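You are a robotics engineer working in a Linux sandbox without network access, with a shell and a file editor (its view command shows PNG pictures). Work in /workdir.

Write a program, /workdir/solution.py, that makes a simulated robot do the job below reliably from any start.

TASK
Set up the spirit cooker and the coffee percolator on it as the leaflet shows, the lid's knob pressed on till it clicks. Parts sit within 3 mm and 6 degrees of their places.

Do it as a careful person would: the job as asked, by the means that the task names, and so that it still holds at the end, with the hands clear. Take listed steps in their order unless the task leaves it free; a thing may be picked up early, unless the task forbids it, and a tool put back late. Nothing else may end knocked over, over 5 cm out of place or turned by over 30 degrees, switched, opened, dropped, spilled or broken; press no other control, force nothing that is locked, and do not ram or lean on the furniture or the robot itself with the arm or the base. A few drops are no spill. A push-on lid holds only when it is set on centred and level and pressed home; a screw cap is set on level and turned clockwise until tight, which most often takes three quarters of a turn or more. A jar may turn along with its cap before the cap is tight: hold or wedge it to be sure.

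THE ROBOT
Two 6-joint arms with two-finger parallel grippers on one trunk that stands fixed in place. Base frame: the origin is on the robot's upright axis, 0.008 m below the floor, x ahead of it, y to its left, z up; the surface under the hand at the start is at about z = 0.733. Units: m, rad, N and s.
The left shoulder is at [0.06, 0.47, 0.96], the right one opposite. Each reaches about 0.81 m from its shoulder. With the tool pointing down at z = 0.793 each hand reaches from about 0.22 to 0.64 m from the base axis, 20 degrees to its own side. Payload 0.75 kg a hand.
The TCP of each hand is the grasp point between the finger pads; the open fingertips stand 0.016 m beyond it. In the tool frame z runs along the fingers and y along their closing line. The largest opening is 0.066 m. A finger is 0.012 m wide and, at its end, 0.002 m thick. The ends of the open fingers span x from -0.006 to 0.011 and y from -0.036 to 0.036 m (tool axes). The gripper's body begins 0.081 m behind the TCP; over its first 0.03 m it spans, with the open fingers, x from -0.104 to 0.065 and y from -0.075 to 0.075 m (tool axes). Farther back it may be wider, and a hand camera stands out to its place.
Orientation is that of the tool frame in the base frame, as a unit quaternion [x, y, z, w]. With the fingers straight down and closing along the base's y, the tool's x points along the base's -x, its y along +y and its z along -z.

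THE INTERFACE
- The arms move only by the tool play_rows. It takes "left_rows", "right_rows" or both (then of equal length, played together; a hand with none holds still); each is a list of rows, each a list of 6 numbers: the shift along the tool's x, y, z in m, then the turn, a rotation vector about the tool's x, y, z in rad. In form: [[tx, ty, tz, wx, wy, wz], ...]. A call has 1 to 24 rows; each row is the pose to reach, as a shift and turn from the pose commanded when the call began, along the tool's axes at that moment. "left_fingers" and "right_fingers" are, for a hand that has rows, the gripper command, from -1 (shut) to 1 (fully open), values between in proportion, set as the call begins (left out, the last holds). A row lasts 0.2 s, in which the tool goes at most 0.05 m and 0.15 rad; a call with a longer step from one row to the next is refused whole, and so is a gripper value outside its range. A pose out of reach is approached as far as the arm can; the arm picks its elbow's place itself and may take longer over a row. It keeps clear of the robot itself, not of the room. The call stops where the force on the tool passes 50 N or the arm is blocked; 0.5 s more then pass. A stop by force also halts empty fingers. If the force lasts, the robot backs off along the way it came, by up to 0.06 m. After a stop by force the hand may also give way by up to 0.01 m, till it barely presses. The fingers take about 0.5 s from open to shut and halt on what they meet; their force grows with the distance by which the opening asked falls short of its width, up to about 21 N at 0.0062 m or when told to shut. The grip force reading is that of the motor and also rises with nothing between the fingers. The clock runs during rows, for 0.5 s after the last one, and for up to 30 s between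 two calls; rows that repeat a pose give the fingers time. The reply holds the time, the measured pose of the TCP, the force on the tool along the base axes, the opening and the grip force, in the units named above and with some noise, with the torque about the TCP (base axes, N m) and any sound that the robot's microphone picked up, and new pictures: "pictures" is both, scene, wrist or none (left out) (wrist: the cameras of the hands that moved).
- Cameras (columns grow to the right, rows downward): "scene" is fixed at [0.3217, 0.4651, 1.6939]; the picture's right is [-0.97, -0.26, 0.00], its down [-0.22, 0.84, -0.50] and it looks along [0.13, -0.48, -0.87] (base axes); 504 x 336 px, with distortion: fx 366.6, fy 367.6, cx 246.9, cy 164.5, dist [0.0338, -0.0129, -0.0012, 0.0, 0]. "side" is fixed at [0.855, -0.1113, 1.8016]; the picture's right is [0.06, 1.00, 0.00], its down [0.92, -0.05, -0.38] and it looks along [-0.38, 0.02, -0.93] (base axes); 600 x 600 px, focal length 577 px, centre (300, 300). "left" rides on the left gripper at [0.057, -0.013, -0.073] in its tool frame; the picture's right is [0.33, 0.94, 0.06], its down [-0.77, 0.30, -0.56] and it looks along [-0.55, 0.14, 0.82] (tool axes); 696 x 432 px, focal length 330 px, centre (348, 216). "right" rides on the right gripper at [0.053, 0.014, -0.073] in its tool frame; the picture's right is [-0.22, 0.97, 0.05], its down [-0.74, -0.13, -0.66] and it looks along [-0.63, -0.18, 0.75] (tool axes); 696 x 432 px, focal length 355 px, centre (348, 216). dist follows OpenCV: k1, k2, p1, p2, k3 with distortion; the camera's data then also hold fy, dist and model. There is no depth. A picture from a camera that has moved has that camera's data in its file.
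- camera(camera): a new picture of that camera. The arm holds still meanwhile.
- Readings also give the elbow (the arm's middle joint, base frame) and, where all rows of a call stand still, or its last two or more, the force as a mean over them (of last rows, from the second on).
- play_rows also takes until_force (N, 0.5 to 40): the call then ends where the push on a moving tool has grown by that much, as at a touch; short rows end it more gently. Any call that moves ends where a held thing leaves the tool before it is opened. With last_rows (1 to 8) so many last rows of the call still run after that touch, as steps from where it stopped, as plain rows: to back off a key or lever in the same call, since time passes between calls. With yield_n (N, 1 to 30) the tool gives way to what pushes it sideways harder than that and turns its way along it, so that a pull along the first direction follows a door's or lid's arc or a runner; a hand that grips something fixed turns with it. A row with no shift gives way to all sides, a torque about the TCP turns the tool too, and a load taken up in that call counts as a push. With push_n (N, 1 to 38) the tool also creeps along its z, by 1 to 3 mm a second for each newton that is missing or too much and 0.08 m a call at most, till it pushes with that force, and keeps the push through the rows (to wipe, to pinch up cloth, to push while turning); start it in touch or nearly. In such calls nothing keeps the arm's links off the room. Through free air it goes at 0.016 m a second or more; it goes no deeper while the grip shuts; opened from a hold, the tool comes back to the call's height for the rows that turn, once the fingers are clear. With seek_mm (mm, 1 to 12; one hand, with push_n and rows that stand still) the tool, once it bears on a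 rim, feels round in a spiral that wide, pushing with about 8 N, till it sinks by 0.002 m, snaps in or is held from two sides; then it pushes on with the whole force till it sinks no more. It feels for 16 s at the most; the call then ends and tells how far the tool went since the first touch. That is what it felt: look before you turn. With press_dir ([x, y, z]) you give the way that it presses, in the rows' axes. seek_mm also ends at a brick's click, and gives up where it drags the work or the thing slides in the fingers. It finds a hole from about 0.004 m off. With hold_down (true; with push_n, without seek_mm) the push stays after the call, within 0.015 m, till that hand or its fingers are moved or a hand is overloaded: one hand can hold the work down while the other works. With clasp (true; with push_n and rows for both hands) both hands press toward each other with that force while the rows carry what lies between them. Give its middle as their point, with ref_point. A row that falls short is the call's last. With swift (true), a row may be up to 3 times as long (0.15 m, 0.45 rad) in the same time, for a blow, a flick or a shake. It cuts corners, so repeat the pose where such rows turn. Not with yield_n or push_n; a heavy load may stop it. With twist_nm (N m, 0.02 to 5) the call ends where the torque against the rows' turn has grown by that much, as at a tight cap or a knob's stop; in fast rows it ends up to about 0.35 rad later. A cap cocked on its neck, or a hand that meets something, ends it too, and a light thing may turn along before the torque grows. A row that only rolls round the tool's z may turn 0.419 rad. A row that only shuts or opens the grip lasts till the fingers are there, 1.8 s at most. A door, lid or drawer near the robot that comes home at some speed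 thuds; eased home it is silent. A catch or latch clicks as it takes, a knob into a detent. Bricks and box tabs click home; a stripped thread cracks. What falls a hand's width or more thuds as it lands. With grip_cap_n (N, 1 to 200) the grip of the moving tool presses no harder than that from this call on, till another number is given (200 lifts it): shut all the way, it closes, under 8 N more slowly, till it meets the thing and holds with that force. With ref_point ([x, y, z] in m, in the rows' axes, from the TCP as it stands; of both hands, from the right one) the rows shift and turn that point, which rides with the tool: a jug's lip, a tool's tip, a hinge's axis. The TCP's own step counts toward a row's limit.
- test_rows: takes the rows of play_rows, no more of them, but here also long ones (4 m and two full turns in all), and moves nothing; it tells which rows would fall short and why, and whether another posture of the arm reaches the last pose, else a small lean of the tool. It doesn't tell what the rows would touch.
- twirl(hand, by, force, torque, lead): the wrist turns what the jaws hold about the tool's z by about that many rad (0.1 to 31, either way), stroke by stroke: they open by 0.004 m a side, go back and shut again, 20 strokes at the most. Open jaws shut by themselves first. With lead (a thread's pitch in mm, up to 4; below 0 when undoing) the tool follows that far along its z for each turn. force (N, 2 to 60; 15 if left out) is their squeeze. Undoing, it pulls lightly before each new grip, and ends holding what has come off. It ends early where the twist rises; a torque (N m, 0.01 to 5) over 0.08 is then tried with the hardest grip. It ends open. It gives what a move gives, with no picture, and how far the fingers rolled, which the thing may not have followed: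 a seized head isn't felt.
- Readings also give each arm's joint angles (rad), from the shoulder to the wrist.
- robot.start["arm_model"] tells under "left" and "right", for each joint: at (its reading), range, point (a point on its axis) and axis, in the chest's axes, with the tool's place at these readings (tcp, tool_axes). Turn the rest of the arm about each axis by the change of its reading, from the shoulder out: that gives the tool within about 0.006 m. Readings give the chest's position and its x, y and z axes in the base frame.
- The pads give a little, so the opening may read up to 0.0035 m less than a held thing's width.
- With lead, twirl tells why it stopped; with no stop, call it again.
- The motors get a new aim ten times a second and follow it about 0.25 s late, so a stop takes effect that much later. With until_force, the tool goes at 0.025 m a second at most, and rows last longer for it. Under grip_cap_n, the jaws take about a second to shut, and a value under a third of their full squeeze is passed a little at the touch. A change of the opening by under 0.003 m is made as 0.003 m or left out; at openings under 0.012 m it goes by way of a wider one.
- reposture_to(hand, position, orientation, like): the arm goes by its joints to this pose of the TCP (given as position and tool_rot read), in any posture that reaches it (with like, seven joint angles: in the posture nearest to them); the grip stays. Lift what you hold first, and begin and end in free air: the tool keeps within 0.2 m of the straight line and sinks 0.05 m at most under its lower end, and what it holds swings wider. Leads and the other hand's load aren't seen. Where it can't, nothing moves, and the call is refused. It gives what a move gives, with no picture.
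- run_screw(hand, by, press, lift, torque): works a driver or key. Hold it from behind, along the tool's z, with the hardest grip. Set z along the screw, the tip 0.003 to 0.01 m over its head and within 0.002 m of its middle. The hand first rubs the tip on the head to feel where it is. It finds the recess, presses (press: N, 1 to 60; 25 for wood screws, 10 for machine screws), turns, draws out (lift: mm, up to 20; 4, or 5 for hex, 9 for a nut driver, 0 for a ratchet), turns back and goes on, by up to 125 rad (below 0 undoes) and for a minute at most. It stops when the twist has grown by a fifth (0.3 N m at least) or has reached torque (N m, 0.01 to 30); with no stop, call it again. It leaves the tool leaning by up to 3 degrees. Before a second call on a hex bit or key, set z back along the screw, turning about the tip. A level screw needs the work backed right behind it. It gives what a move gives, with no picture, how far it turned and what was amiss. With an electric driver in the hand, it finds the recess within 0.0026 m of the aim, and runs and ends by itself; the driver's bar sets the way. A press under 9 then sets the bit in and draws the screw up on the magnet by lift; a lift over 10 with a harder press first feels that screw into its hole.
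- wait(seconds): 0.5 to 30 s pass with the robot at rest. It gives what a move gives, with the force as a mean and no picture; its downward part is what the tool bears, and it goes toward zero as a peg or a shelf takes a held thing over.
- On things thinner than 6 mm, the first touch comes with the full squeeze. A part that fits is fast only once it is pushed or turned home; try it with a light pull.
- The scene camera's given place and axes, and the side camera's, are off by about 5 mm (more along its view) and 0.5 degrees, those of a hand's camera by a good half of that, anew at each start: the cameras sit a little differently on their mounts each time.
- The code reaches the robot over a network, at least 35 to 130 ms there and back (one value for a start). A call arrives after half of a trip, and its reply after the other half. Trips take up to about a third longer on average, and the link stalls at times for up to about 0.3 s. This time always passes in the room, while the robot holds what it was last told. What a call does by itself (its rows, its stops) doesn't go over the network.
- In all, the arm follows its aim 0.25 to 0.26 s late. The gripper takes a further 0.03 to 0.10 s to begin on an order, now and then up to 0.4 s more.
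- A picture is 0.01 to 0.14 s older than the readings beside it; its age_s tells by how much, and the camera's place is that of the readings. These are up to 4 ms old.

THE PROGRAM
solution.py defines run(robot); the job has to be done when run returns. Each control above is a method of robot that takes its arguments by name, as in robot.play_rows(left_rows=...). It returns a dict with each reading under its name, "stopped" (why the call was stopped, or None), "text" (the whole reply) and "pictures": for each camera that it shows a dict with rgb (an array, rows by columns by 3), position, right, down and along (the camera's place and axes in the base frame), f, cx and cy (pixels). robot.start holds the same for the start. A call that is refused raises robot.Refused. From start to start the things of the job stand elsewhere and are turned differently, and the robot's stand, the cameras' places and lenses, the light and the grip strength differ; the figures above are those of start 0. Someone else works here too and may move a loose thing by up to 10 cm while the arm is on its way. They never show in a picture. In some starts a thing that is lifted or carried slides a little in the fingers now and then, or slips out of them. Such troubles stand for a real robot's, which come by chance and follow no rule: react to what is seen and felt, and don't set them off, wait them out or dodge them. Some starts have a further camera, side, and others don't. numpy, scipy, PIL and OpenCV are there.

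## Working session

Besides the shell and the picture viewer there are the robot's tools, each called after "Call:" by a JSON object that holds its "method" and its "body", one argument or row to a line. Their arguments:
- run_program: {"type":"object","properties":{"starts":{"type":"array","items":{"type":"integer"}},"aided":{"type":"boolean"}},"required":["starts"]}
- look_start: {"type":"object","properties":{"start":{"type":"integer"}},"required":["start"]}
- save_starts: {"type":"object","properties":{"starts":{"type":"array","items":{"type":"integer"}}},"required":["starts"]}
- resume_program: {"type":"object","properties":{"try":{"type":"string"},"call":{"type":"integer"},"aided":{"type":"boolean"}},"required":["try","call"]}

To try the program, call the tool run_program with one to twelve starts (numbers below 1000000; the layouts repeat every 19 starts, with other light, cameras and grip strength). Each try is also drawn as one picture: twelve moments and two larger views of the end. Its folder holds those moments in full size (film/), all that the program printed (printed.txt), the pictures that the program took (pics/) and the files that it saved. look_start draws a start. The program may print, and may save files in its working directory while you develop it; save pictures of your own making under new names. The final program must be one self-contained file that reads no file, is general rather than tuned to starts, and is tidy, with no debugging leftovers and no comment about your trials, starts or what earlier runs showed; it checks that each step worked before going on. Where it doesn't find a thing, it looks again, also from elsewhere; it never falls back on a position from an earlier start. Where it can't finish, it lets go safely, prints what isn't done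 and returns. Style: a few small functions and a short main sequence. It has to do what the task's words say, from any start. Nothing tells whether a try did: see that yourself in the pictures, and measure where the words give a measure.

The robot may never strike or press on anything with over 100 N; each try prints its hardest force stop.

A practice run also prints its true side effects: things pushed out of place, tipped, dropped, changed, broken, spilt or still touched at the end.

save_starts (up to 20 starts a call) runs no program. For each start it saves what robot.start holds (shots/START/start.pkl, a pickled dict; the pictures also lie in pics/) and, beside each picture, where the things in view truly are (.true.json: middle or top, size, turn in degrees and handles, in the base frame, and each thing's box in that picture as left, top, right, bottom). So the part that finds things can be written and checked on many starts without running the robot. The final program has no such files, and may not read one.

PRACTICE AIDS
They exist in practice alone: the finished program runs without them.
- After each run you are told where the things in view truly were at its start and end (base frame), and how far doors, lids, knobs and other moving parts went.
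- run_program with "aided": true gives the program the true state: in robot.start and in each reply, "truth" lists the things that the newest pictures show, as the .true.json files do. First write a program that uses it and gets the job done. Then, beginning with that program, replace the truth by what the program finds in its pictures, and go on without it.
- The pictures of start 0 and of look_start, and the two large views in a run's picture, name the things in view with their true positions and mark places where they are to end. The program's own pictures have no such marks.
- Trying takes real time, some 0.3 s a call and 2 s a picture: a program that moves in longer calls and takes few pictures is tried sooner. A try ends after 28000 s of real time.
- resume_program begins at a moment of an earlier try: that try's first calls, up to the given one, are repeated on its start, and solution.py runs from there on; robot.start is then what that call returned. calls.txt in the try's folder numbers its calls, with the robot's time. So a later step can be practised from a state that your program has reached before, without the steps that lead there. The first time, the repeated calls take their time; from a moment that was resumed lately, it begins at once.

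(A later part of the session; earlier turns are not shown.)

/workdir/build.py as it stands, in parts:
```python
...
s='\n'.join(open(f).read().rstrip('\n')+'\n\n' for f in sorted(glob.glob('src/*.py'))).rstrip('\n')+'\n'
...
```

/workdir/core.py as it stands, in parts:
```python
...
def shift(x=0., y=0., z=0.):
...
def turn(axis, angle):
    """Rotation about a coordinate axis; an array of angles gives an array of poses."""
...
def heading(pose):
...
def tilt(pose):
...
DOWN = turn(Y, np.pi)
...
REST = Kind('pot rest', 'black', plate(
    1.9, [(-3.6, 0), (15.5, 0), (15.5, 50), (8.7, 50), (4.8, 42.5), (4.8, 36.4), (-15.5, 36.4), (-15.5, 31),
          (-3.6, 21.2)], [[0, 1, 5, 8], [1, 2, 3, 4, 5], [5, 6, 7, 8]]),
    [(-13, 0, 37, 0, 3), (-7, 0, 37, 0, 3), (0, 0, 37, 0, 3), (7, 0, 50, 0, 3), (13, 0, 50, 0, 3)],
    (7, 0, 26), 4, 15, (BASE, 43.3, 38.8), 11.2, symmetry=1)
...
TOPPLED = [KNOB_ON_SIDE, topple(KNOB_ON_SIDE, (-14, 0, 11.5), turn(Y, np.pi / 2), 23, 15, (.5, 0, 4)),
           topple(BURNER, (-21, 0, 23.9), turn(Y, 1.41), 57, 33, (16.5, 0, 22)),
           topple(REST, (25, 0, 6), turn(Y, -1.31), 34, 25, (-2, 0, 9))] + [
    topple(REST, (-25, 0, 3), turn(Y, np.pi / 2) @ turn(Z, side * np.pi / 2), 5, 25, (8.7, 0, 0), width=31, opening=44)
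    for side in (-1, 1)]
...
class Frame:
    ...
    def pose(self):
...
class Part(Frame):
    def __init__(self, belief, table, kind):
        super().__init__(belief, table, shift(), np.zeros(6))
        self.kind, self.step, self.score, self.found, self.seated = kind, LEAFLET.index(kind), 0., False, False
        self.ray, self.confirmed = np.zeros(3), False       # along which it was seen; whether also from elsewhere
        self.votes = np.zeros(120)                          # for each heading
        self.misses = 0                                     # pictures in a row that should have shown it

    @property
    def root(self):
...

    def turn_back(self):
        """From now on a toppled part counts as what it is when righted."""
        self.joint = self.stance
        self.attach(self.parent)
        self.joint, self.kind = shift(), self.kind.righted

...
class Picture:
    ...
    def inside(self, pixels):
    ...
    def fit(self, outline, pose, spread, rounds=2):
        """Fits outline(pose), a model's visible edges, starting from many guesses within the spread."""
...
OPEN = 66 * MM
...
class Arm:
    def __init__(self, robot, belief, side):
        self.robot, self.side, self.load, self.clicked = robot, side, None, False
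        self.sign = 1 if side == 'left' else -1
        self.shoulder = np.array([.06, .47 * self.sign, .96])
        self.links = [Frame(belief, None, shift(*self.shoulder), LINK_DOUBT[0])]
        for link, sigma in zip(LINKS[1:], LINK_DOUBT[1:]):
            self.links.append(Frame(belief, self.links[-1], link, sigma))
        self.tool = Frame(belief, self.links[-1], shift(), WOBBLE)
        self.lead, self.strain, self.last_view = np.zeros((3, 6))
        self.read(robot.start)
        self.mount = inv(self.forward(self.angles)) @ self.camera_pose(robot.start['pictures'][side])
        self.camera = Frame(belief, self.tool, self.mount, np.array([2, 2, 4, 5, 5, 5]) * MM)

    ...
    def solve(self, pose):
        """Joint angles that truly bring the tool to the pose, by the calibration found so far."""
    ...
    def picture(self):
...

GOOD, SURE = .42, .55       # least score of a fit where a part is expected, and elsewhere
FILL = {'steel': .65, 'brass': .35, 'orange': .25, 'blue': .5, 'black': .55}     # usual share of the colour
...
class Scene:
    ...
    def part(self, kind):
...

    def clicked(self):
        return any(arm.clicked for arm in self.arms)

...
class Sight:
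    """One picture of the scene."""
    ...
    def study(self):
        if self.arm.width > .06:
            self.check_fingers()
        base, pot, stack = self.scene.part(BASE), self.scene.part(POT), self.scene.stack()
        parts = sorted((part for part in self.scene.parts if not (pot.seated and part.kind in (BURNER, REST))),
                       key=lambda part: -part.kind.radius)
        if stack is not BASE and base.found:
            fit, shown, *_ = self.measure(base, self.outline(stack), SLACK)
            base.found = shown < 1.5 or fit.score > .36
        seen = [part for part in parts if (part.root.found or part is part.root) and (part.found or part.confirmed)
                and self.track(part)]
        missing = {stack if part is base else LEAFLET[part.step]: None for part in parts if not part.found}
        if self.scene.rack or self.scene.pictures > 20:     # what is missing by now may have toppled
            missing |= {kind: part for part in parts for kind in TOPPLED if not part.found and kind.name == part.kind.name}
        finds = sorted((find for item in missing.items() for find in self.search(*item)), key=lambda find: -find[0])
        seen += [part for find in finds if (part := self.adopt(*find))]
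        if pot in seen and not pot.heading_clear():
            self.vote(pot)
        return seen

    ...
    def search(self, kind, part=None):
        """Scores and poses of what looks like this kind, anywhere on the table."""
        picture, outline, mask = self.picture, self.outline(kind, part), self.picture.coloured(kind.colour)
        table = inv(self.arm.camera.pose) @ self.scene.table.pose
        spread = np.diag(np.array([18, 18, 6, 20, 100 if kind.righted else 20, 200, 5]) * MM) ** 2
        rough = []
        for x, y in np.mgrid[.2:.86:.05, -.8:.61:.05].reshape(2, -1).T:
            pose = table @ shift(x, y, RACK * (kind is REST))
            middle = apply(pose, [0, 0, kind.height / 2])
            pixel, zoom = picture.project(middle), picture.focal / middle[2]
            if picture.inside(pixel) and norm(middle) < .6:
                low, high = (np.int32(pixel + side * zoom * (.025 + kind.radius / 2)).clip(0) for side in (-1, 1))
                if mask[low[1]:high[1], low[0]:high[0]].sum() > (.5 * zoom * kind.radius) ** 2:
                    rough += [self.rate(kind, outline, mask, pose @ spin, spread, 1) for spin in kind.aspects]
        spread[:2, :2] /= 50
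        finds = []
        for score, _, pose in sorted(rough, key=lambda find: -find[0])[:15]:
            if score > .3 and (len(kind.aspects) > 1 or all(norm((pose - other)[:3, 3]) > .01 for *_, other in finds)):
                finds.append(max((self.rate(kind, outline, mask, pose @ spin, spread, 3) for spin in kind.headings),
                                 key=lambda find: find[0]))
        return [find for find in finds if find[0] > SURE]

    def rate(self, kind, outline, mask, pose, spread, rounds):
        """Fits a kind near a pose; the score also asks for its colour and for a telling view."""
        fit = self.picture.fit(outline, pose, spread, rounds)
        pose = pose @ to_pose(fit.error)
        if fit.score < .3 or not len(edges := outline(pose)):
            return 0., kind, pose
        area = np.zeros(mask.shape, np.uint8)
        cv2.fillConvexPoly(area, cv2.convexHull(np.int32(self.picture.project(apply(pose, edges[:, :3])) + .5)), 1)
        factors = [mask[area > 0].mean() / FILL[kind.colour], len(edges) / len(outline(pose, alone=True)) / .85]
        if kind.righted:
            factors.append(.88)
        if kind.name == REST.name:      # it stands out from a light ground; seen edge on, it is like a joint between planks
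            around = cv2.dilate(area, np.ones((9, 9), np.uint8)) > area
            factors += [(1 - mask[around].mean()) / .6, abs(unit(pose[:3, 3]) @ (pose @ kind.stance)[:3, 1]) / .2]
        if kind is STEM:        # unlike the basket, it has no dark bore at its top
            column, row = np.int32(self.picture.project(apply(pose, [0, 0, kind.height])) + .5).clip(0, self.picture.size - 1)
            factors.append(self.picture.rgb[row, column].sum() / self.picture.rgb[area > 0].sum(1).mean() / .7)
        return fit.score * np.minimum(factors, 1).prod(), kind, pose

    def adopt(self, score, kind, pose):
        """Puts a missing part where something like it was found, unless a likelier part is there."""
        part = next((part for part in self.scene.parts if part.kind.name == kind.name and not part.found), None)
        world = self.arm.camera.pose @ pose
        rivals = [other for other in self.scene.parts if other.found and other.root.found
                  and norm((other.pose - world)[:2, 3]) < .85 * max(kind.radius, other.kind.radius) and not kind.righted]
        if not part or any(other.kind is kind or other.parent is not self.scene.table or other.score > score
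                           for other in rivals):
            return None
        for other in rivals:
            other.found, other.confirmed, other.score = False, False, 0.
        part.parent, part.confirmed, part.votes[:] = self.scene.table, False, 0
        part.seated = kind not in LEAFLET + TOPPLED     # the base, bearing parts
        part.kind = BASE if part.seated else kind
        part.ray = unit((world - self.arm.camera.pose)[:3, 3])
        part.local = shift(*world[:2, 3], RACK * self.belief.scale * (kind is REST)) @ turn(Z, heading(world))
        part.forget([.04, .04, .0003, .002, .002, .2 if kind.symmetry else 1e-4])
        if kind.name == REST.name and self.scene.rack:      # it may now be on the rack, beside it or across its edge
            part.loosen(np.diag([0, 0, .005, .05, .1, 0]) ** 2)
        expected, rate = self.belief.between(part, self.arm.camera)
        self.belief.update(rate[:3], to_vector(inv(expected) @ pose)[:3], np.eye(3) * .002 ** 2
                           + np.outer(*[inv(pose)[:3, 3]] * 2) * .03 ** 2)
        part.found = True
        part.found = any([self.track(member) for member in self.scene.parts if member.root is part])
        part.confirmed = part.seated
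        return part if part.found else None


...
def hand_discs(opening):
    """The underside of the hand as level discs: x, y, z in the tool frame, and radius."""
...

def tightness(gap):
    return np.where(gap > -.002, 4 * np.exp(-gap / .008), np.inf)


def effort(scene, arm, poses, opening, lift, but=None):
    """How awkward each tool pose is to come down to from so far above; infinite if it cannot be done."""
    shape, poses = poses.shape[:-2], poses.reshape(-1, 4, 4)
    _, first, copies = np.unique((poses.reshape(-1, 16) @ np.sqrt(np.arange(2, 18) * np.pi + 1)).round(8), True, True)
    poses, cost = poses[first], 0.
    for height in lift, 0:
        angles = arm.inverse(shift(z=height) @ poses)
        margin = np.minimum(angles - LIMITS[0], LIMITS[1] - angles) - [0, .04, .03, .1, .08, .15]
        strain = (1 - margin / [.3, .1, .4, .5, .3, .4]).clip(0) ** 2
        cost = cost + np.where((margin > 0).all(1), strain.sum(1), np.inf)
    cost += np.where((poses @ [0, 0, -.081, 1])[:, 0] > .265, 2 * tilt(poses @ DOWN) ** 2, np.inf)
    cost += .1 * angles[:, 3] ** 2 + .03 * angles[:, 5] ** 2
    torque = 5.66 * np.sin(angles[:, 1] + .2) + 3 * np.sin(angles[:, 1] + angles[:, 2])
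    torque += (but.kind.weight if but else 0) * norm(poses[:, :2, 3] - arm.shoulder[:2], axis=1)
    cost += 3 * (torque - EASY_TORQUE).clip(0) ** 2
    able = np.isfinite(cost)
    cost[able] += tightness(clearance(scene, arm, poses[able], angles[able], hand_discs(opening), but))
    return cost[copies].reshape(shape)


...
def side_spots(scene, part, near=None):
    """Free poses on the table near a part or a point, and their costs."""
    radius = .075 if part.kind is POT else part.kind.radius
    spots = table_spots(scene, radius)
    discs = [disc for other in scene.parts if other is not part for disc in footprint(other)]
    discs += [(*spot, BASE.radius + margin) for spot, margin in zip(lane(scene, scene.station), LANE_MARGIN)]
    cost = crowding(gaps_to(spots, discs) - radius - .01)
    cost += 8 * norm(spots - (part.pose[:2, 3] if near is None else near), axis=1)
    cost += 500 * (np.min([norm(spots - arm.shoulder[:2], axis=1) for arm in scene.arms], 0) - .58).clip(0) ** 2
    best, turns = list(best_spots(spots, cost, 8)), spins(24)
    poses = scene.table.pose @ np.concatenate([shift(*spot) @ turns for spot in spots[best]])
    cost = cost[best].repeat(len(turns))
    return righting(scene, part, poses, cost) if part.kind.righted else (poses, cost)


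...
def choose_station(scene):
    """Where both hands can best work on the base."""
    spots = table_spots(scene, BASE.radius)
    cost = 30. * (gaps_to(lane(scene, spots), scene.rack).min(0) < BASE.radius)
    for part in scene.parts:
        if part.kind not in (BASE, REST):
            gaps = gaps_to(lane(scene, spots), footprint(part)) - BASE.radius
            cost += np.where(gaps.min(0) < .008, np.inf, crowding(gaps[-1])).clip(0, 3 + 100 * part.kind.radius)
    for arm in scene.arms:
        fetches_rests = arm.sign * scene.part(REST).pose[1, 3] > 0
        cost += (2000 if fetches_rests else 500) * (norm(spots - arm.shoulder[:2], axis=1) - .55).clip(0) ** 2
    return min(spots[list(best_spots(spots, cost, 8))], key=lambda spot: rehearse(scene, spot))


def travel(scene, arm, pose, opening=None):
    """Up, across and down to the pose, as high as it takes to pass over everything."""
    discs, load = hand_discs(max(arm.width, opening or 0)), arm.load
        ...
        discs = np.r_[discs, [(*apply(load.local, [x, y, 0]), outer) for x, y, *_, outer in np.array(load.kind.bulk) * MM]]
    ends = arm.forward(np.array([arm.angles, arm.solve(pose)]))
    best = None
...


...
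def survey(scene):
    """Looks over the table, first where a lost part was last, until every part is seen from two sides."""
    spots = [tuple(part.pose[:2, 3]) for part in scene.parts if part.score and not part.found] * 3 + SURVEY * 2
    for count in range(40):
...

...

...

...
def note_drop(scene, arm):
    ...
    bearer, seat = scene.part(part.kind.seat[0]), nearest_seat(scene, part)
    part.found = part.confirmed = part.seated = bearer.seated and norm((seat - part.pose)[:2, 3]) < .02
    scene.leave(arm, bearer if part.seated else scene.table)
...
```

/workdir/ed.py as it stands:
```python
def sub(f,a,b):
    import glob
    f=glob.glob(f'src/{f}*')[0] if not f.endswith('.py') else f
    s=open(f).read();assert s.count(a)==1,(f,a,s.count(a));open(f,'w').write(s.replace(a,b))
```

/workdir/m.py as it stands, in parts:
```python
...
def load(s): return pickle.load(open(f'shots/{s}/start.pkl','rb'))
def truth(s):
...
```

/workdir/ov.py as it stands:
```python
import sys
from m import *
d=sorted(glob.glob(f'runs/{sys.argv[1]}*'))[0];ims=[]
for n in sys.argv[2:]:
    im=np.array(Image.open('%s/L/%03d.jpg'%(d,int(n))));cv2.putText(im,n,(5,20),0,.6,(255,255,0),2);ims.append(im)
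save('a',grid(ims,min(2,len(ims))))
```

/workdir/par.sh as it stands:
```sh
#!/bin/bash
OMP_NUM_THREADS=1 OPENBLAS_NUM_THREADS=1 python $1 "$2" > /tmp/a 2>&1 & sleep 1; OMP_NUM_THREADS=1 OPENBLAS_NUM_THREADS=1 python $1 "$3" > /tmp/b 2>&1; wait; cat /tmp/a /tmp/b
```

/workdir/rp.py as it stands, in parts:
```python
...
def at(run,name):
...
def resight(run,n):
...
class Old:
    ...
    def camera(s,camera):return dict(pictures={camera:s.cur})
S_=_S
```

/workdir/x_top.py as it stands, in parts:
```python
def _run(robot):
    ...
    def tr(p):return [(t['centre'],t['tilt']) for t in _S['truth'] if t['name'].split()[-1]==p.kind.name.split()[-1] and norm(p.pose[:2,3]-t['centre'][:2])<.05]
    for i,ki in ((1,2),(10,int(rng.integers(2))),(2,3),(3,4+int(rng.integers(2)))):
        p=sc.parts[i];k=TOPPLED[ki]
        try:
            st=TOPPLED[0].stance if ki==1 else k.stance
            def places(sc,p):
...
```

```bash
cd /workdir && grep -E "^  look|knob10|^(TOPPLE|let_go|survey)" runs/022_start1/out.txt | awk '/TOPPLE 10/{on=1} /TOPPLE 2/{on=0} on' | cut -c1-130;  grep -E "^  look|rest[234]|^(TOPPLE|let_go|survey)" runs/022_start9/out.txt | awk '/TOPPLE 2/{on=1} /TOPPLE 3/{on=0} on' | cut -c1-130 | tail -32
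```

```text
TOPPLE 10 1
  look 12 right call 45 0.1s scale 1.0253 table 0.7274 missing []
      knob10 ok 0.89/202 step[-0.1, -0.1, -0.1] 0.0deg d[3.0, -3.0, -1.0] tilt 0/0
  look 13 right call 49 0.1s scale 1.0247 table 0.7277 missing []
      knob10 ok 0.92/196 step[0.2, 0.1, -0.1] 0.0deg d[4.0, -2.0, -1.0] tilt 0/0
  look 14 right call 61 0.1s scale 1.0247 table 0.7275 missing []
      knob10 ok 0.75/261 step[0.4, -0.1, -0.3] 0.9deg d[6.0, -2.0, 1.0] tilt 90/90
  look 15 right call 73 0.1s scale 1.0247 table 0.7275 missing []
      knob10 ok 0.77/261 step[0.1, -0.0, -0.1] 0.2deg d[6.0, -1.0, -1.0] tilt 91/91
  look 16 right call 85 0.1s scale 1.0242 table 0.7277 missing []
      knob10 ok 0.79/261 step[0.1, -0.0, -0.1] 0.2deg d[6.0, -1.0, -1.0] tilt 90/89
  look 17 right call 91 0.2s scale 1.0242 table 0.7277 missing []
      knob10 ok 0.75/261 step[0.0, -0.0, -0.0] 0.0deg d[6.0, -1.0, -0.0] tilt 89/89
  look 18 right call 101 0.2s scale 1.0242 table 0.7277 missing []
      knob10 ok 0.80/261 step[0.0, 0.0, -0.0] 0.0deg d[7.0, -0.0, -1.0] tilt 90/89
let_go right call 109
  look 19 right call 115 13.3s scale 1.0238 table 0.7278 missing []
      knob10 ok 0.55/100 step[7.7, -5.4, 0.3] 0.5deg d[398.0, 223.0, -0.0] tilt 180/180
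survey  call 115
  look 20 right call 118 9.3s scale 1.0241 table 0.7278 missing []
      knob10 ok 0.52/143 step[-1.8, 0.9, -0.3] 4.5deg d[332.0, 280.0, 3.0] tilt 90/180
  look 21 right call 120 7.6s scale 1.0247 table 0.7276 missing []
      knob10 ok 0.45/142 step[-8.4, -1.6, -1.1] 0.1deg d[324.0, 293.0, -1.0] tilt 0/180
  look 22 right call 123 13.9s scale 1.0251 table 0.7276 missing []
      knob10 ok 0.52/137 step[-2.2, 1.1, -0.5] 7.6deg d[350.0, 346.0, 2.0] tilt 90/180
  look 23 left call 126 2.4s scale 1.0252 table 0.7275 missing ['knob']
      knob10 LOST 0.20/133 miss3 d[266.0, 114.0, 2.0] tilt 90/180
      knob10 LOST 0.31/175 miss3 d[266.0, 114.0, 2.0] tilt 90/180
      knob10 LOST 0.31/174 miss3 d[266.0, 114.0, 2.0] tilt 90/180
  look 24 right call 131 5.1s scale 1.0255 table 0.7275 missing []
      knob10 ok 0.54/144 step[-2.4, 2.1, -0.4] 5.5deg d[332.0, 282.0, 2.0] tilt 90/180
  look 25 right call 133 7.6s scale 1.0260 table 0.7273 missing []
      knob10 ok 0.51/137 step[-6.9, -2.0, -1.0] 0.1deg d[332.0, 292.0, -1.0] tilt 0/180
  look 26 right call 135 5.5s scale 1.0262 table 0.7272 missing []
      knob10 ok 0.58/120 step[-1.4, -1.7, -0.4] 7.5deg d[382.0, 400.0, 2.0] tilt 90/180
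  look 27 left call 139 2.3s scale 1.0262 table 0.7272 missing ['knob']
      knob10 LOST 0.14/137 miss1 d[382.0, 400.0, 2.0] tilt 90/180
  look 28 right call 142 5.3s scale 1.0264 table 0.7271 missing []
      knob10 ok 0.51/140 step[-2.2, 1.5, -0.3] 3.8deg d[336.0, 286.0, 2.0] tilt 90/180
  look 29 right call 144 0.0s scale 1.0268 table 0.7270 missing []
      knob10 ok 0.57/135 MOVED step[7.2, 3.0, -3.1] 1.8deg d[332.0, 290.0, 2.0] tilt 90/180
survey  call 154
survey  call 160
survey  call 165
survey  call 168
survey  call 169
survey  call 170
  look 42 left call 214 0.2s scale 1.0416 table 0.7183 missing []
      rest2 ok 0.85/278 step[-0.3, -0.4, 0.3] 0.1deg d[-5.0, 2.0, -0.0] tilt 0/0
      rest3 ok 0.87/180 step[-0.1, 0.0, 0.1] 0.1deg d[-5.0, 1.0, -0.0] tilt 0/0
      rest4 ok 0.88/187 step[-0.1, -0.0, 0.1] 0.1deg d[-5.0, 1.0, -0.0] tilt 0/0
  look 43 left call 217 0.2s scale 1.0416 table 0.7183 missing []
      rest2 ok 0.82/378 step[-0.2, -0.1, 0.1] 0.0deg d[-5.0, 2.0, -0.0] tilt 0/0
      rest3 ok 0.75/188 step[0.0, -0.1, 0.0] 0.1deg d[-5.0, 1.0, -0.0] tilt 0/0
      rest4 ok 0.78/217 step[0.1, -0.1, 0.0] 0.0deg d[-5.0, 1.0, -0.0] tilt 0/0
  look 44 left call 235 0.1s scale 1.0416 table 0.7184 missing []
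      rest2 ok 0.81/400 step[-1.4, -0.1, -0.2] 1.6deg d[-3.0, 1.0, -0.0] tilt 74/76
      rest3 ok 0.96/261 step[-0.4, 0.4, 0.1] 0.2deg d[-5.0, 1.0, -0.0] tilt 0/0
      rest4 ok 0.96/261 step[-0.1, 0.0, 0.0] 0.0deg d[-5.0, 1.0, -0.0] tilt 0/0
let_go left call 237
  look 45 left call 244 22.2s scale 1.0416 table 0.7185 missing ['pot rest']
      rest2 LOST 0.35/595 miss3 d[20.0, 7.0, 13.0] tilt 0/69
      rest3 ok 0.92/339 step[0.1, 0.3, 0.2] 0.1deg d[-5.0, 1.0, -0.0] tilt 0/0
      rest4 ok 0.90/364 step[0.1, 0.1, 0.1] 0.1deg d[-5.0, 1.0, -0.0] tilt 0/0
survey  call 244
  look 46 left call 248 29.3s scale 1.0418 table 0.7185 missing []
      rest3 ok 0.77/141 step[0.0, 0.2, 0.0] 0.0deg d[-5.0, 1.0, -0.0] tilt 0/0
      rest4 ok 0.77/141 step[0.0, 0.1, 0.0] 0.0deg d[-5.0, 1.0, -0.0] tilt 0/0
      rest2 ok 0.69/163 step[-0.3, 0.2, -1.1] 1.3deg d[-6.0, 3.0, -2.0] tilt 1/0
  look 47 left call 250 0.2s scale 1.0415 table 0.7185 missing []
      rest2 ok 0.76/305 step[0.5, -1.0, 2.4] 0.8deg d[-5.0, 3.0, 0.0] tilt 1/0
      rest3 ok 0.75/227 step[-0.1, -0.1, 0.1] 0.1deg d[-5.0, 1.0, -0.0] tilt 0/0
      rest4 ok 0.73/211 step[-0.1, -0.1, 0.1] 0.0deg d[-5.0, 1.0, -0.0] tilt 0/0
  look 48 left call 252 0.2s scale 1.0417 table 0.7183 missing []
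      rest2 ok 0.85/346 step[-0.3, -0.9, -0.7] 0.5deg d[-5.0, 2.0, -0.0] tilt 1/0
  look 49 right call 255 0.1s scale 1.0415 table 0.7183 missing []
      rest2 ok 0.80/430 step[0.0, -0.9, -0.5] 0.6deg d[-5.0, 2.0, -1.0] tilt 1/0
      rest3 ok 0.88/482 step[0.1, 0.3, -0.3] 0.2deg d[-5.0, 1.0, -0.0] tilt 0/0
      rest4 ok 0.87/472 step[0.1, 0.1, -0.0] 0.1deg d[-5.0, 1.0, -0.0] tilt 0/0
```

```bash
cd /workdir && python ov.py 022_start1 19 20 26 29; cat > t.py <<'E'
from rp import *
v=resight('022_start9',46)
ad=Sight.adopt
def adopt(s,sc,k,pose):
    w=s.arm.camera.pose@pose
    if sc>.55:print(round(sc,2),k in TOPPLED,w[:3,3].round(3),round(np.degrees(heading(w))),[p.pose[:3,3].round(3) for p in s.scene.parts[2:5] if p.found])
    return ad(s,sc,k,pose)
Sight.adopt=adopt
v.study();print([(t['centre'],t['tilt']) for t in S_['truth'] if 'rest' in t['name']])
E
python t.py
```

```text
0.69 False [0.417 0.167 0.722] 5 [array([0.418, 0.068, 0.727]), array([0.418, 0.068, 0.727])]
0.69 False [0.418 0.167 0.724] 5 [array([0.417, 0.167, 0.725]), array([0.418, 0.068, 0.727]), array([0.418, 0.068, 0.727])]
[([0.424, 0.163, 0.753], 0), ([0.495, 0.041, 0.732], 69), ([0.423, 0.067, 0.753], 0)]
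```

View /workdir/v/a.png

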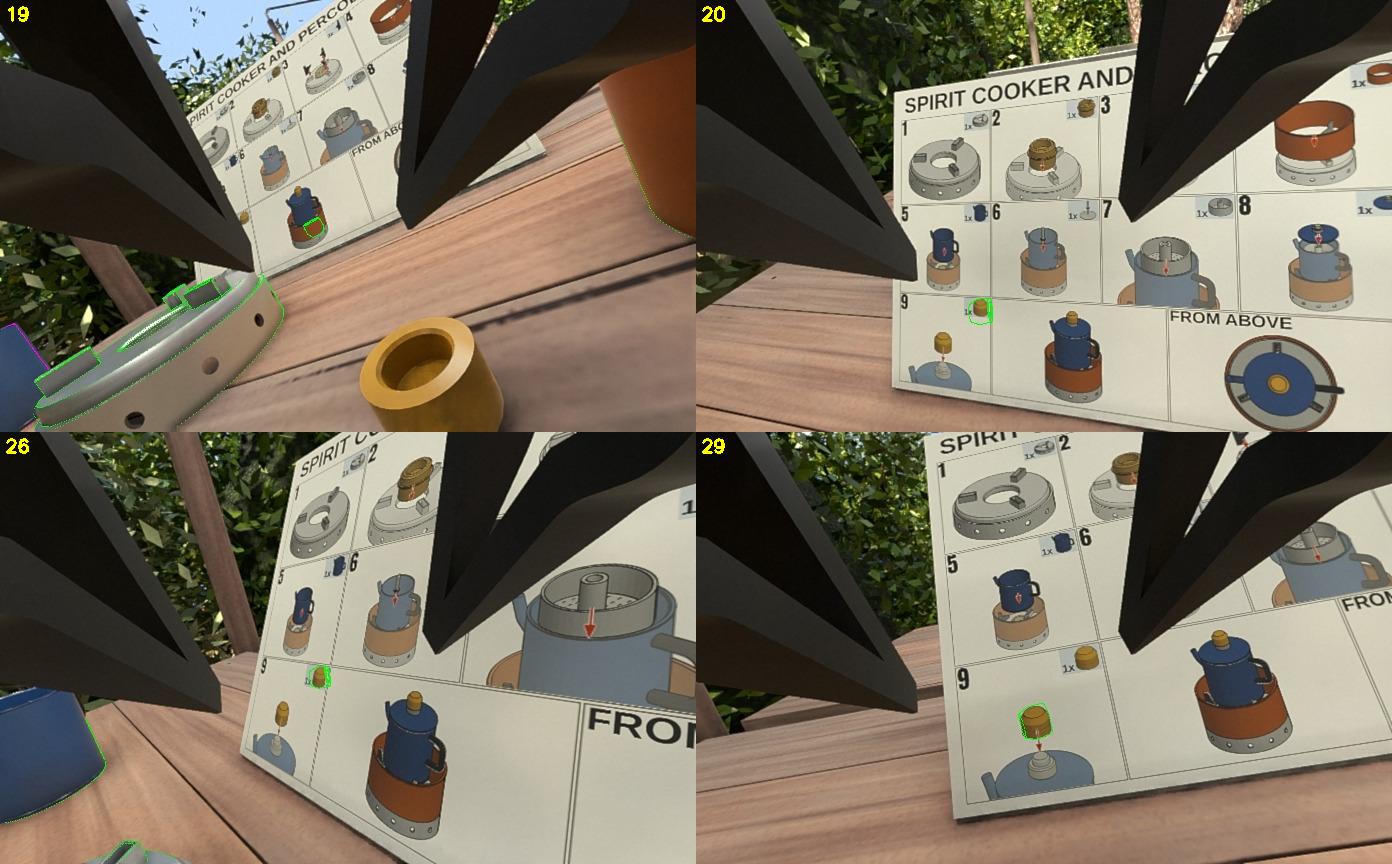

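```bash
cd /workdir && cat > t.py <<'E'
from rp import *
for n in range(1,13):
    sc,st=at('022_start9','%03d'%n);print(n,[(p.pose[:3,3].round(3).tolist(),int(p.found),int(p.confirmed),round(float(p.score),2)) for p in sc.parts[2:5]])
import os
for d in sorted(glob.glob('runs/01[89]*')+glob.glob('runs/02[012]*')):
    fs=sorted(glob.glob(d+'/L/[0-9]*.pkl'));dup=[]
    for f in fs[:40]:
        st=pickle.load(open(f,'rb'))['state'];P=[st['frames'][i] for i,p in zip(st['order'][2:5],st['parts'][2:5]) if p['found']]
        if any(a[2]==b[2] and norm((a[0]-b[0])[:3,3])<.012 for i,a in enumerate(P) for b in P[:i]):dup.append(int(f[-7:-4]))
    if dup:print(d,dup)
E
python t.py
```

```text
1 [([0.424, 0.068, 0.731], 1, 0, 0.85), ([0.0, 0.0, 0.723], 0, 0, 0.0), ([0.0, 0.0, 0.723], 0, 0, 0.0)]
2 [([0.418, 0.061, 0.733], 1, 0, 0.85), ([0.0, 0.0, 0.725], 0, 0, 0.0), ([0.0, 0.0, 0.725], 0, 0, 0.0)]
3 [([0.417, 0.067, 0.729], 1, 0, 0.85), ([0.0, 0.0, 0.721], 0, 0, 0.0), ([0.0, 0.0, 0.721], 0, 0, 0.0)]
4 [([0.416, 0.067, 0.729], 1, 0, 0.85), ([0.0, 0.0, 0.721], 0, 0, 0.0), ([0.0, 0.0, 0.721], 0, 0, 0.0)]
5 [([0.419, 0.068, 0.729], 1, 1, 0.8), ([0.408, 0.126, 0.73], 1, 0, 0.82), ([0.41, 0.133, 0.729], 1, 0, 0.61)]
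6 [([0.418, 0.067, 0.729], 1, 1, 0.8), ([0.407, 0.125, 0.73], 1, 1, 0.81), ([0.41, 0.131, 0.729], 0, 0, 0.61)]
7 [([0.418, 0.068, 0.729], 1, 1, 0.78), ([0.407, 0.125, 0.729], 1, 1, 0.81), ([0.417, 0.068, 0.729], 1, 0, 0.79)]
8 [([0.417, 0.069, 0.729], 1, 1, 0.85), ([0.407, 0.127, 0.73], 1, 1, 0.74), ([0.418, 0.069, 0.73], 1, 1, 0.83)]
9 [([0.418, 0.069, 0.729], 1, 1, 0.85), ([0.407, 0.126, 0.729], 1, 1, 0.74), ([0.418, 0.069, 0.73], 1, 1, 0.83)]
10 [([0.407, 0.126, 0.73], 1, 1, 0.74), ([0.418, 0.069, 0.73], 1, 1, 0.83), ([0.418, 0.069, 0.73], 1, 1, 0.85)]
11 [([0.407, 0.127, 0.73], 1, 1, 0.74), ([0.418, 0.069, 0.73], 1, 1, 0.83), ([0.418, 0.069, 0.73], 1, 1, 0.85)]
12 [([0.407, 0.126, 0.73], 1, 1, 0.74), ([0.418, 0.069, 0.73], 1, 1, 0.83), ([0.418, 0.069, 0.73], 1, 1, 0.85)]
runs/020_start1 [4, 5, 6, 7, 8, 9, 10, 11, 12, 13, 14, 15, 16, 17, 18, 19, 20, 21, 22, 23, 24, 25, 26, 27, 28, 29, 30, 31, 32, 33]
runs/022_start9 [5, 7, 8, 9, 10, 11, 12, 13, 14, 15, 16, 17, 18, 19, 20, 21, 22, 23, 24, 25, 26, 27, 28, 29, 30, 31, 32, 33, 34, 35, 36, 37, 38, 39]
```

```bash
cd /workdir && python - <<'E'
from ed import sub
sub('40',"""        self.misses = 0                                     # pictures in a row that should have shown it
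""","""        self.misses = 0                                     # pictures in a row that should have shown it
        self.known = None
""")
sub('40',"""    def turn_back(self):""","""    def last_place(self):
        \"\"\"Where it was when last seen for sure, if ever.\"\"\"
        if self.confirmed:
            self.known = self.pose[:2, 3]
        return self.known

    def discard(self):
        \"\"\"What was taken for this part is something else.\"\"\"
        self.found, self.confirmed, self.score = False, False, 0.

    def turn_back(self):""")
sub('70',"""            other.found, other.confirmed, other.score = False, False, 0.
""","""            other.discard()
""")
sub('70',"""            return None
        for other in rivals:""","""            return None
        if part.last_place() is not None and score * (1.08 - .7 * norm(world[:2, 3] - part.known)) < SURE:
            return None
        for other in rivals:""")
sub('70',"""        if pot in seen and not""","""        for part, twin in permutations([part for part in parts if part.kind is REST], 2):
            if twin.found and part.score <= twin.score and norm((part.pose - twin.pose)[:3, 3]) < .012:
                part.discard()
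        if pot in seen and not""")
sub('70',"factors.append(.88)","factors.append(.88 * (fit.score > .7))")
sub('70',"""        if kind.righted:
            factors""","""        if kind.righted:                # it is the less likely case
            factors""")
sub('70',"""            if picture.inside(pixel) and norm(middle) < .6:""","""            if picture.inside(pixel) and norm(middle) < .6 and self.scene.reach([x, y]) < .78:""")
sub('70',"""    def clicked(self):""","""    def reach(self, spots):
        \"\"\"How far points on the table are from the nearer shoulder.\"\"\"
        return np.min([norm(spots - arm.shoulder[:2], axis=-1) for arm in self.arms], 0)

    def clicked(self):""")
sub('80',"np.min([norm(spots - arm.shoulder[:2], axis=1) for arm in scene.arms], 0) - .58","scene.reach(spots) - .58")
sub('90',"[tuple(part.pose[:2, 3]) for part in scene.parts if part.score and not part.found] * 3","[part.known for part in scene.parts if not part.found and part.last_place() is not None] * 3")
sub('90',"part.found = part.confirmed = part.seated = bearer","part.found = part.seated = bearer")
sub('80',"""    cost += np.where((poses @ [0, 0, -.081, 1])[:, 0] > .265, 2 * tilt(poses @ DOWN) ** 2, np.inf)
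""","""    cost += np.where(body_room(poses) > 0, 2 * tilt(poses @ DOWN) ** 2, np.inf)
    for mishap in arm.mishaps:      # what has gone wrong is tried another way
        cost += 2 * np.exp(-norm((poses - mishap) / [.5, .5, .5, .1], axis=(1, 2)) ** 2)
""")
sub('80',"""def tightness(gap):""","""def body_room(poses):
    \"\"\"For each tool pose, the gap between the hand and the robot's frame.\"\"\"
    discs = hand_discs(OPEN)
    return (poses[..., 0, :3] @ discs[:, :3].T - discs[:, 3]).min(-1) + poses[..., 0, 3] - .185


def tightness(gap):""")
sub('80',"arm.solve(pose)]))","arm.solve(shift(max(0, -body_room(pose))) @ pose)]))")
sub('60',"self.robot, self.side, self.load, self.clicked = robot, side, None, False","self.robot, self.side, self.load, self.clicked, self.mishaps = robot, side, None, False, []")
sub('90',"""    for arm in scene.arms:
        if arm.load and not arm.holds""","""    for arm in scene.arms:
        arm.mishaps.append(arm.tool.pose)
        if arm.load and not arm.holds""")
E
python - <<'E'
from m import *
R=[]
for s in range(40):
    for t in truth(s):
        c=np.array(t['centre'][:2]);R.append((min(np.linalg.norm(c-[.06,y]) for y in(-.47,.47)),c[0],t['name']))
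print(sorted(R)[-6:]);print(sorted(R,key=lambda r:r[1])[-4:])
E
cat tplan.py; ./par.sh tplan.py "range(10)" "range(10,19)"
```

```text
[(np.float64(0.6756004736528831), np.float64(0.6), 'spirit cooker base'), (np.float64(0.6756004736528831), np.float64(0.6), 'spirit cooker base'), (np.float64(0.6817543545882195), np.float64(0.565), 'spirit cooker base'), (np.float64(0.6817543545882195), np.float64(0.565), 'spirit cooker base'), (np.float64(0.6822646114228701), np.float64(0.617), 'spirit cooker base'), (np.float64(0.6822646114228701), np.float64(0.617), 'spirit cooker base')]
[(np.float64(0.6303150006147721), np.float64(0.684), 'percolator lid'), (np.float64(0.6697947446792935), np.float64(0.728), 'percolator stem'), (np.float64(0.6697947446792935), np.float64(0.728), 'percolator stem'), (np.float64(0.6697947446792935), np.float64(0.728), 'percolator stem')]
from rp import *
def mk(s,rng=None):
    r=Rb();r.start=load(s);sc=Scene(r);T=truth(s)
    b=[t for t in T if 'base' in t['name']][0];sc.table.local=shift(z=b['foot_top_z'][0]);sc.belief.scale=b['size'][0]/.145
    for p in sc.parts:
        t=[t for t in T if t['name'].split()[-1]==p.kind.name.split()[-1]][0];T.remove(t)
        p.local=shift(*t['centre'][:2],.008*(p.kind is REST))@turn(Z,np.radians(t['yaw']+90*(p.kind is BASE)))@shift(-.0059*(p.kind is POT));p.found=True;p.score=.8
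    for a in sc.arms:a.set_angles(a.inverse(shift(.35,.45*a.sign,1.02)@DOWN))
    sc.note_table();return sc
if __name__=='__main__':
  for s in eval(sys.argv[1]):
    sc=mk(s);t0=time.time();out=[];sc.station=choose_station(sc)
    for p,pl in [(p,side_spots) for p in in_the_way(sc)]+[(p,destinations) for p in sc.parts]:
        g,e=pl(sc,p);H,c=transfer_costs(sc,p,g);a,h,k=np.unravel_index((c+e).argmin(),c.shape)
        out.append(('[%s %s%.1f/%.1f]' if pl is side_spots else '%s %s%.1f/%.1f')%(p.kind.name.split()[-1][:3],'lr'[a],tilt(H[h]@DOWN),c[a,h,k]))
        p.local=inv(sc.table.pose)@g[k];p.seated=True
    print(s,sc.station.round(2),*out,'%.0fs'%(time.time()-t0),flush=True)
0 [0.43 0.01] [bur l0.1/0.2] [kno r0.0/1.1] bas r0.4/1.7 bur l0.2/2.6 res l0.1/1.2 res l0.4/2.5 res l0.0/0.8 shi l0.0/0.2 pot r0.3/0.8 ste r0.5/4.0 bas r0.4/2.7 lid r0.4/1.5 kno r0.4/2.7 7s
1 [ 0.39 -0.06] [bas r0.0/0.1] bas r0.0/0.2 bur r0.0/1.9 res l0.1/0.9 res r0.2/1.7 res r0.0/1.0 shi r0.0/0.1 pot l0.5/1.4 ste r0.1/1.0 bas r0.0/1.3 lid r0.0/0.6 kno r0.0/1.6 10s
2 [0.36 0.  ] [bas r0.0/0.1] bas r0.3/1.2 bur l0.0/2.0 res l0.1/2.6 res l0.0/4.1 res l0.2/1.4 shi l0.0/0.2 pot r0.6/2.6 ste r0.2/1.6 bas r0.1/1.7 lid r0.4/1.6 kno l0.2/2.0 9s
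3 [ 0.37 -0.05] [bas l0.3/0.7] bas r0.0/0.2 bur r0.0/1.9 res l0.1/1.9 res l0.2/1.2 res r0.1/2.6 shi r0.0/0.2 pot l0.6/2.1 ste r0.1/1.2 bas l0.3/2.8 lid r0.0/0.6 kno l0.5/4.1 10s
4 [ 0.35 -0.01] [kno r0.0/1.1] bas r0.0/0.1 bur r0.0/1.9 res l0.2/1.6 res l0.0/1.7 res l0.0/0.8 shi r0.0/0.1 pot l0.3/0.9 ste r0.1/1.3 bas r0.1/1.4 lid r0.1/0.7 kno r0.1/1.7 10s
5 [0.4  0.03] bas r0.1/0.7 bur l0.0/2.1 res l0.2/2.7 res l0.0/3.5 res l0.0/0.9 shi l0.0/0.2 pot r0.3/0.9 ste r0.4/3.1 bas r0.3/3.0 lid r0.4/1.5 kno r0.4/2.5 9s
6 [ 0.35 -0.02] [kno r0.0/1.1] bas l0.2/0.7 bur l0.1/2.4 res l0.0/0.9 res l0.3/1.7 res l0.0/1.0 shi l0.0/0.2 pot r0.4/1.6 ste r0.1/1.3 bas r0.0/1.6 lid r0.0/0.7 kno r0.0/1.6 9s
7 [0.34 0.  ] [bur l0.0/0.1] bas l0.2/0.8 bur l0.0/1.9 res l0.1/3.4 res l0.0/0.7 res l0.0/0.8 shi l0.0/0.1 pot r0.0/0.1 ste r0.1/1.2 bas r0.1/1.4 lid r0.1/0.8 kno l0.3/2.4 9s
8 [ 0.39 -0.02] [bur r0.0/0.1] bas r0.2/0.7 bur r0.0/2.0 res l0.3/2.9 res l0.1/1.2 res l0.0/0.9 shi r0.0/0.2 pot r0.0/0.1 ste l0.3/2.7 bas r0.1/1.7 lid r0.1/0.9 kno r0.2/2.0 9s
9 [ 0.41 -0.07] [bur r0.0/0.2] bas r0.0/0.2 bur r0.0/1.9 res l0.5/4.4 res l0.4/2.2 res l0.6/4.7 shi l0.3/1.0 pot r0.0/0.1 ste r0.1/0.9 bas r0.0/1.3 lid r0.0/0.6 kno r0.1/1.9 9s
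10 [0.38 0.03] [bas l0.1/0.3] bas r0.5/2.0 bur r0.2/2.6 res l0.1/1.0 res l0.0/1.1 res l0.0/0.7 shi r0.0/0.2 pot l0.4/1.0 ste r0.4/2.3 bas l0.1/1.3 lid r0.3/1.2 kno r0.3/2.4 9s
11 [ 0.37 -0.03] [bur l0.0/0.1] bas r0.0/0.1 bur l0.2/2.6 res l0.1/1.1 res l0.0/0.8 res l0.3/2.4 shi l0.0/0.2 pot r0.0/0.3 ste r0.1/1.2 bas r0.1/1.3 lid r0.1/0.7 kno l0.3/2.3 11s
12 [ 0.37 -0.02] [bur l0.1/0.2] [kno r0.0/1.1] bas l0.4/1.7 bur l0.1/2.2 res l0.1/1.3 res l0.0/0.8 res l0.3/1.9 shi l0.3/1.0 pot r0.0/0.1 ste r0.2/1.4 bas r0.1/1.4 lid r0.1/0.7 kno r0.1/1.8 10s
13 [ 0.41 -0.03] [bur l0.0/0.1] [ste r0.0/0.0] bas r0.5/2.0 bur l0.2/3.3 res l0.1/1.9 res l0.2/1.6 res l0.4/3.7 shi r0.0/0.2 pot l0.4/1.0 ste r0.2/1.7 bas r0.1/1.7 lid r0.1/1.0 kno l0.4/2.7 11s
14 [ 0.37 -0.04] [pot l0.3/0.7] bas r0.4/1.3 bur l0.2/2.9 res l0.1/1.1 res l0.1/1.4 res l0.4/2.7 shi r0.0/0.2 pot l0.3/0.7 ste l0.4/2.4 bas r0.0/1.2 lid r0.0/0.9 kno l0.3/2.5 10s
15 [0.35 0.  ] [bas r0.0/0.2] [kno r0.1/1.5] bas r0.4/1.4 bur r0.0/1.9 res l0.1/3.1 res l0.0/0.8 res l0.0/0.8 shi l0.0/0.1 pot r0.0/0.1 ste r0.2/1.5 bas r0.1/1.4 lid r0.1/0.8 kno r0.1/1.8 11s
16 [0.39 0.01] [bur l0.1/0.2] bas r0.3/1.4 bur l0.1/2.2 res l0.1/1.1 res l0.0/1.1 res l0.2/1.3 shi r0.0/0.2 pot l0.0/0.2 ste r0.3/2.4 bas r0.2/2.0 lid r0.3/1.2 kno r0.3/2.2 10s
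17 [ 0.34 -0.05] bas r0.0/0.2 bur l0.2/2.7 res l0.0/3.6 res l0.1/1.2 res l0.3/2.4 shi r0.0/0.2 pot r0.7/4.2 ste r0.0/1.2 bas r0.0/1.6 lid r0.0/0.7 kno r0.3/2.3 11s
18 [ 0.36 -0.01] [bur r0.0/0.0] bas r0.2/0.8 bur r0.0/1.9 res l0.1/4.3 res l0.2/1.5 res l0.0/0.9 shi l0.0/0.2 pot r0.0/0.0 ste r0.2/1.7 bas r0.1/1.5 lid r0.1/0.8 kno r0.1/1.8 9s
```

```bash
cd /workdir && python - <<'E'
from ed import sub
sub('70',"""        if part.last_place() is not None and score * (1.08 - .7 * norm(world[:2, 3] - part.known)) < SURE:
""","""        if part.last_place() is not None and norm(world[:2, 3] - part.known) > .2 and score < PLAIN:
""")
sub('70',"GOOD, SURE = .42, .55       # least score of a fit where a part is expected, and elsewhere","GOOD, SURE, PLAIN = .42, .55, .7        # least score of a fit where a part is expected, elsewhere, and far off")
sub('70',"(fit.score > .7))","(fit.score > PLAIN))")
sub('x_top.py',"st=TOPPLED[0].stance if ki==1 else k.stance","st=TOPPLED[0].stance if ki==1 else k.stance if ki<4 else turn(X,.3*(-1)**ki)")
sub('x_top.py',"(2,3),(3,4+int(rng.integers(2)))","(2,4+int(rng.integers(2))),(4,3+int(rng.integers(3)))")
E
python build.py dev x_top.py
```

```text
(no output)
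```

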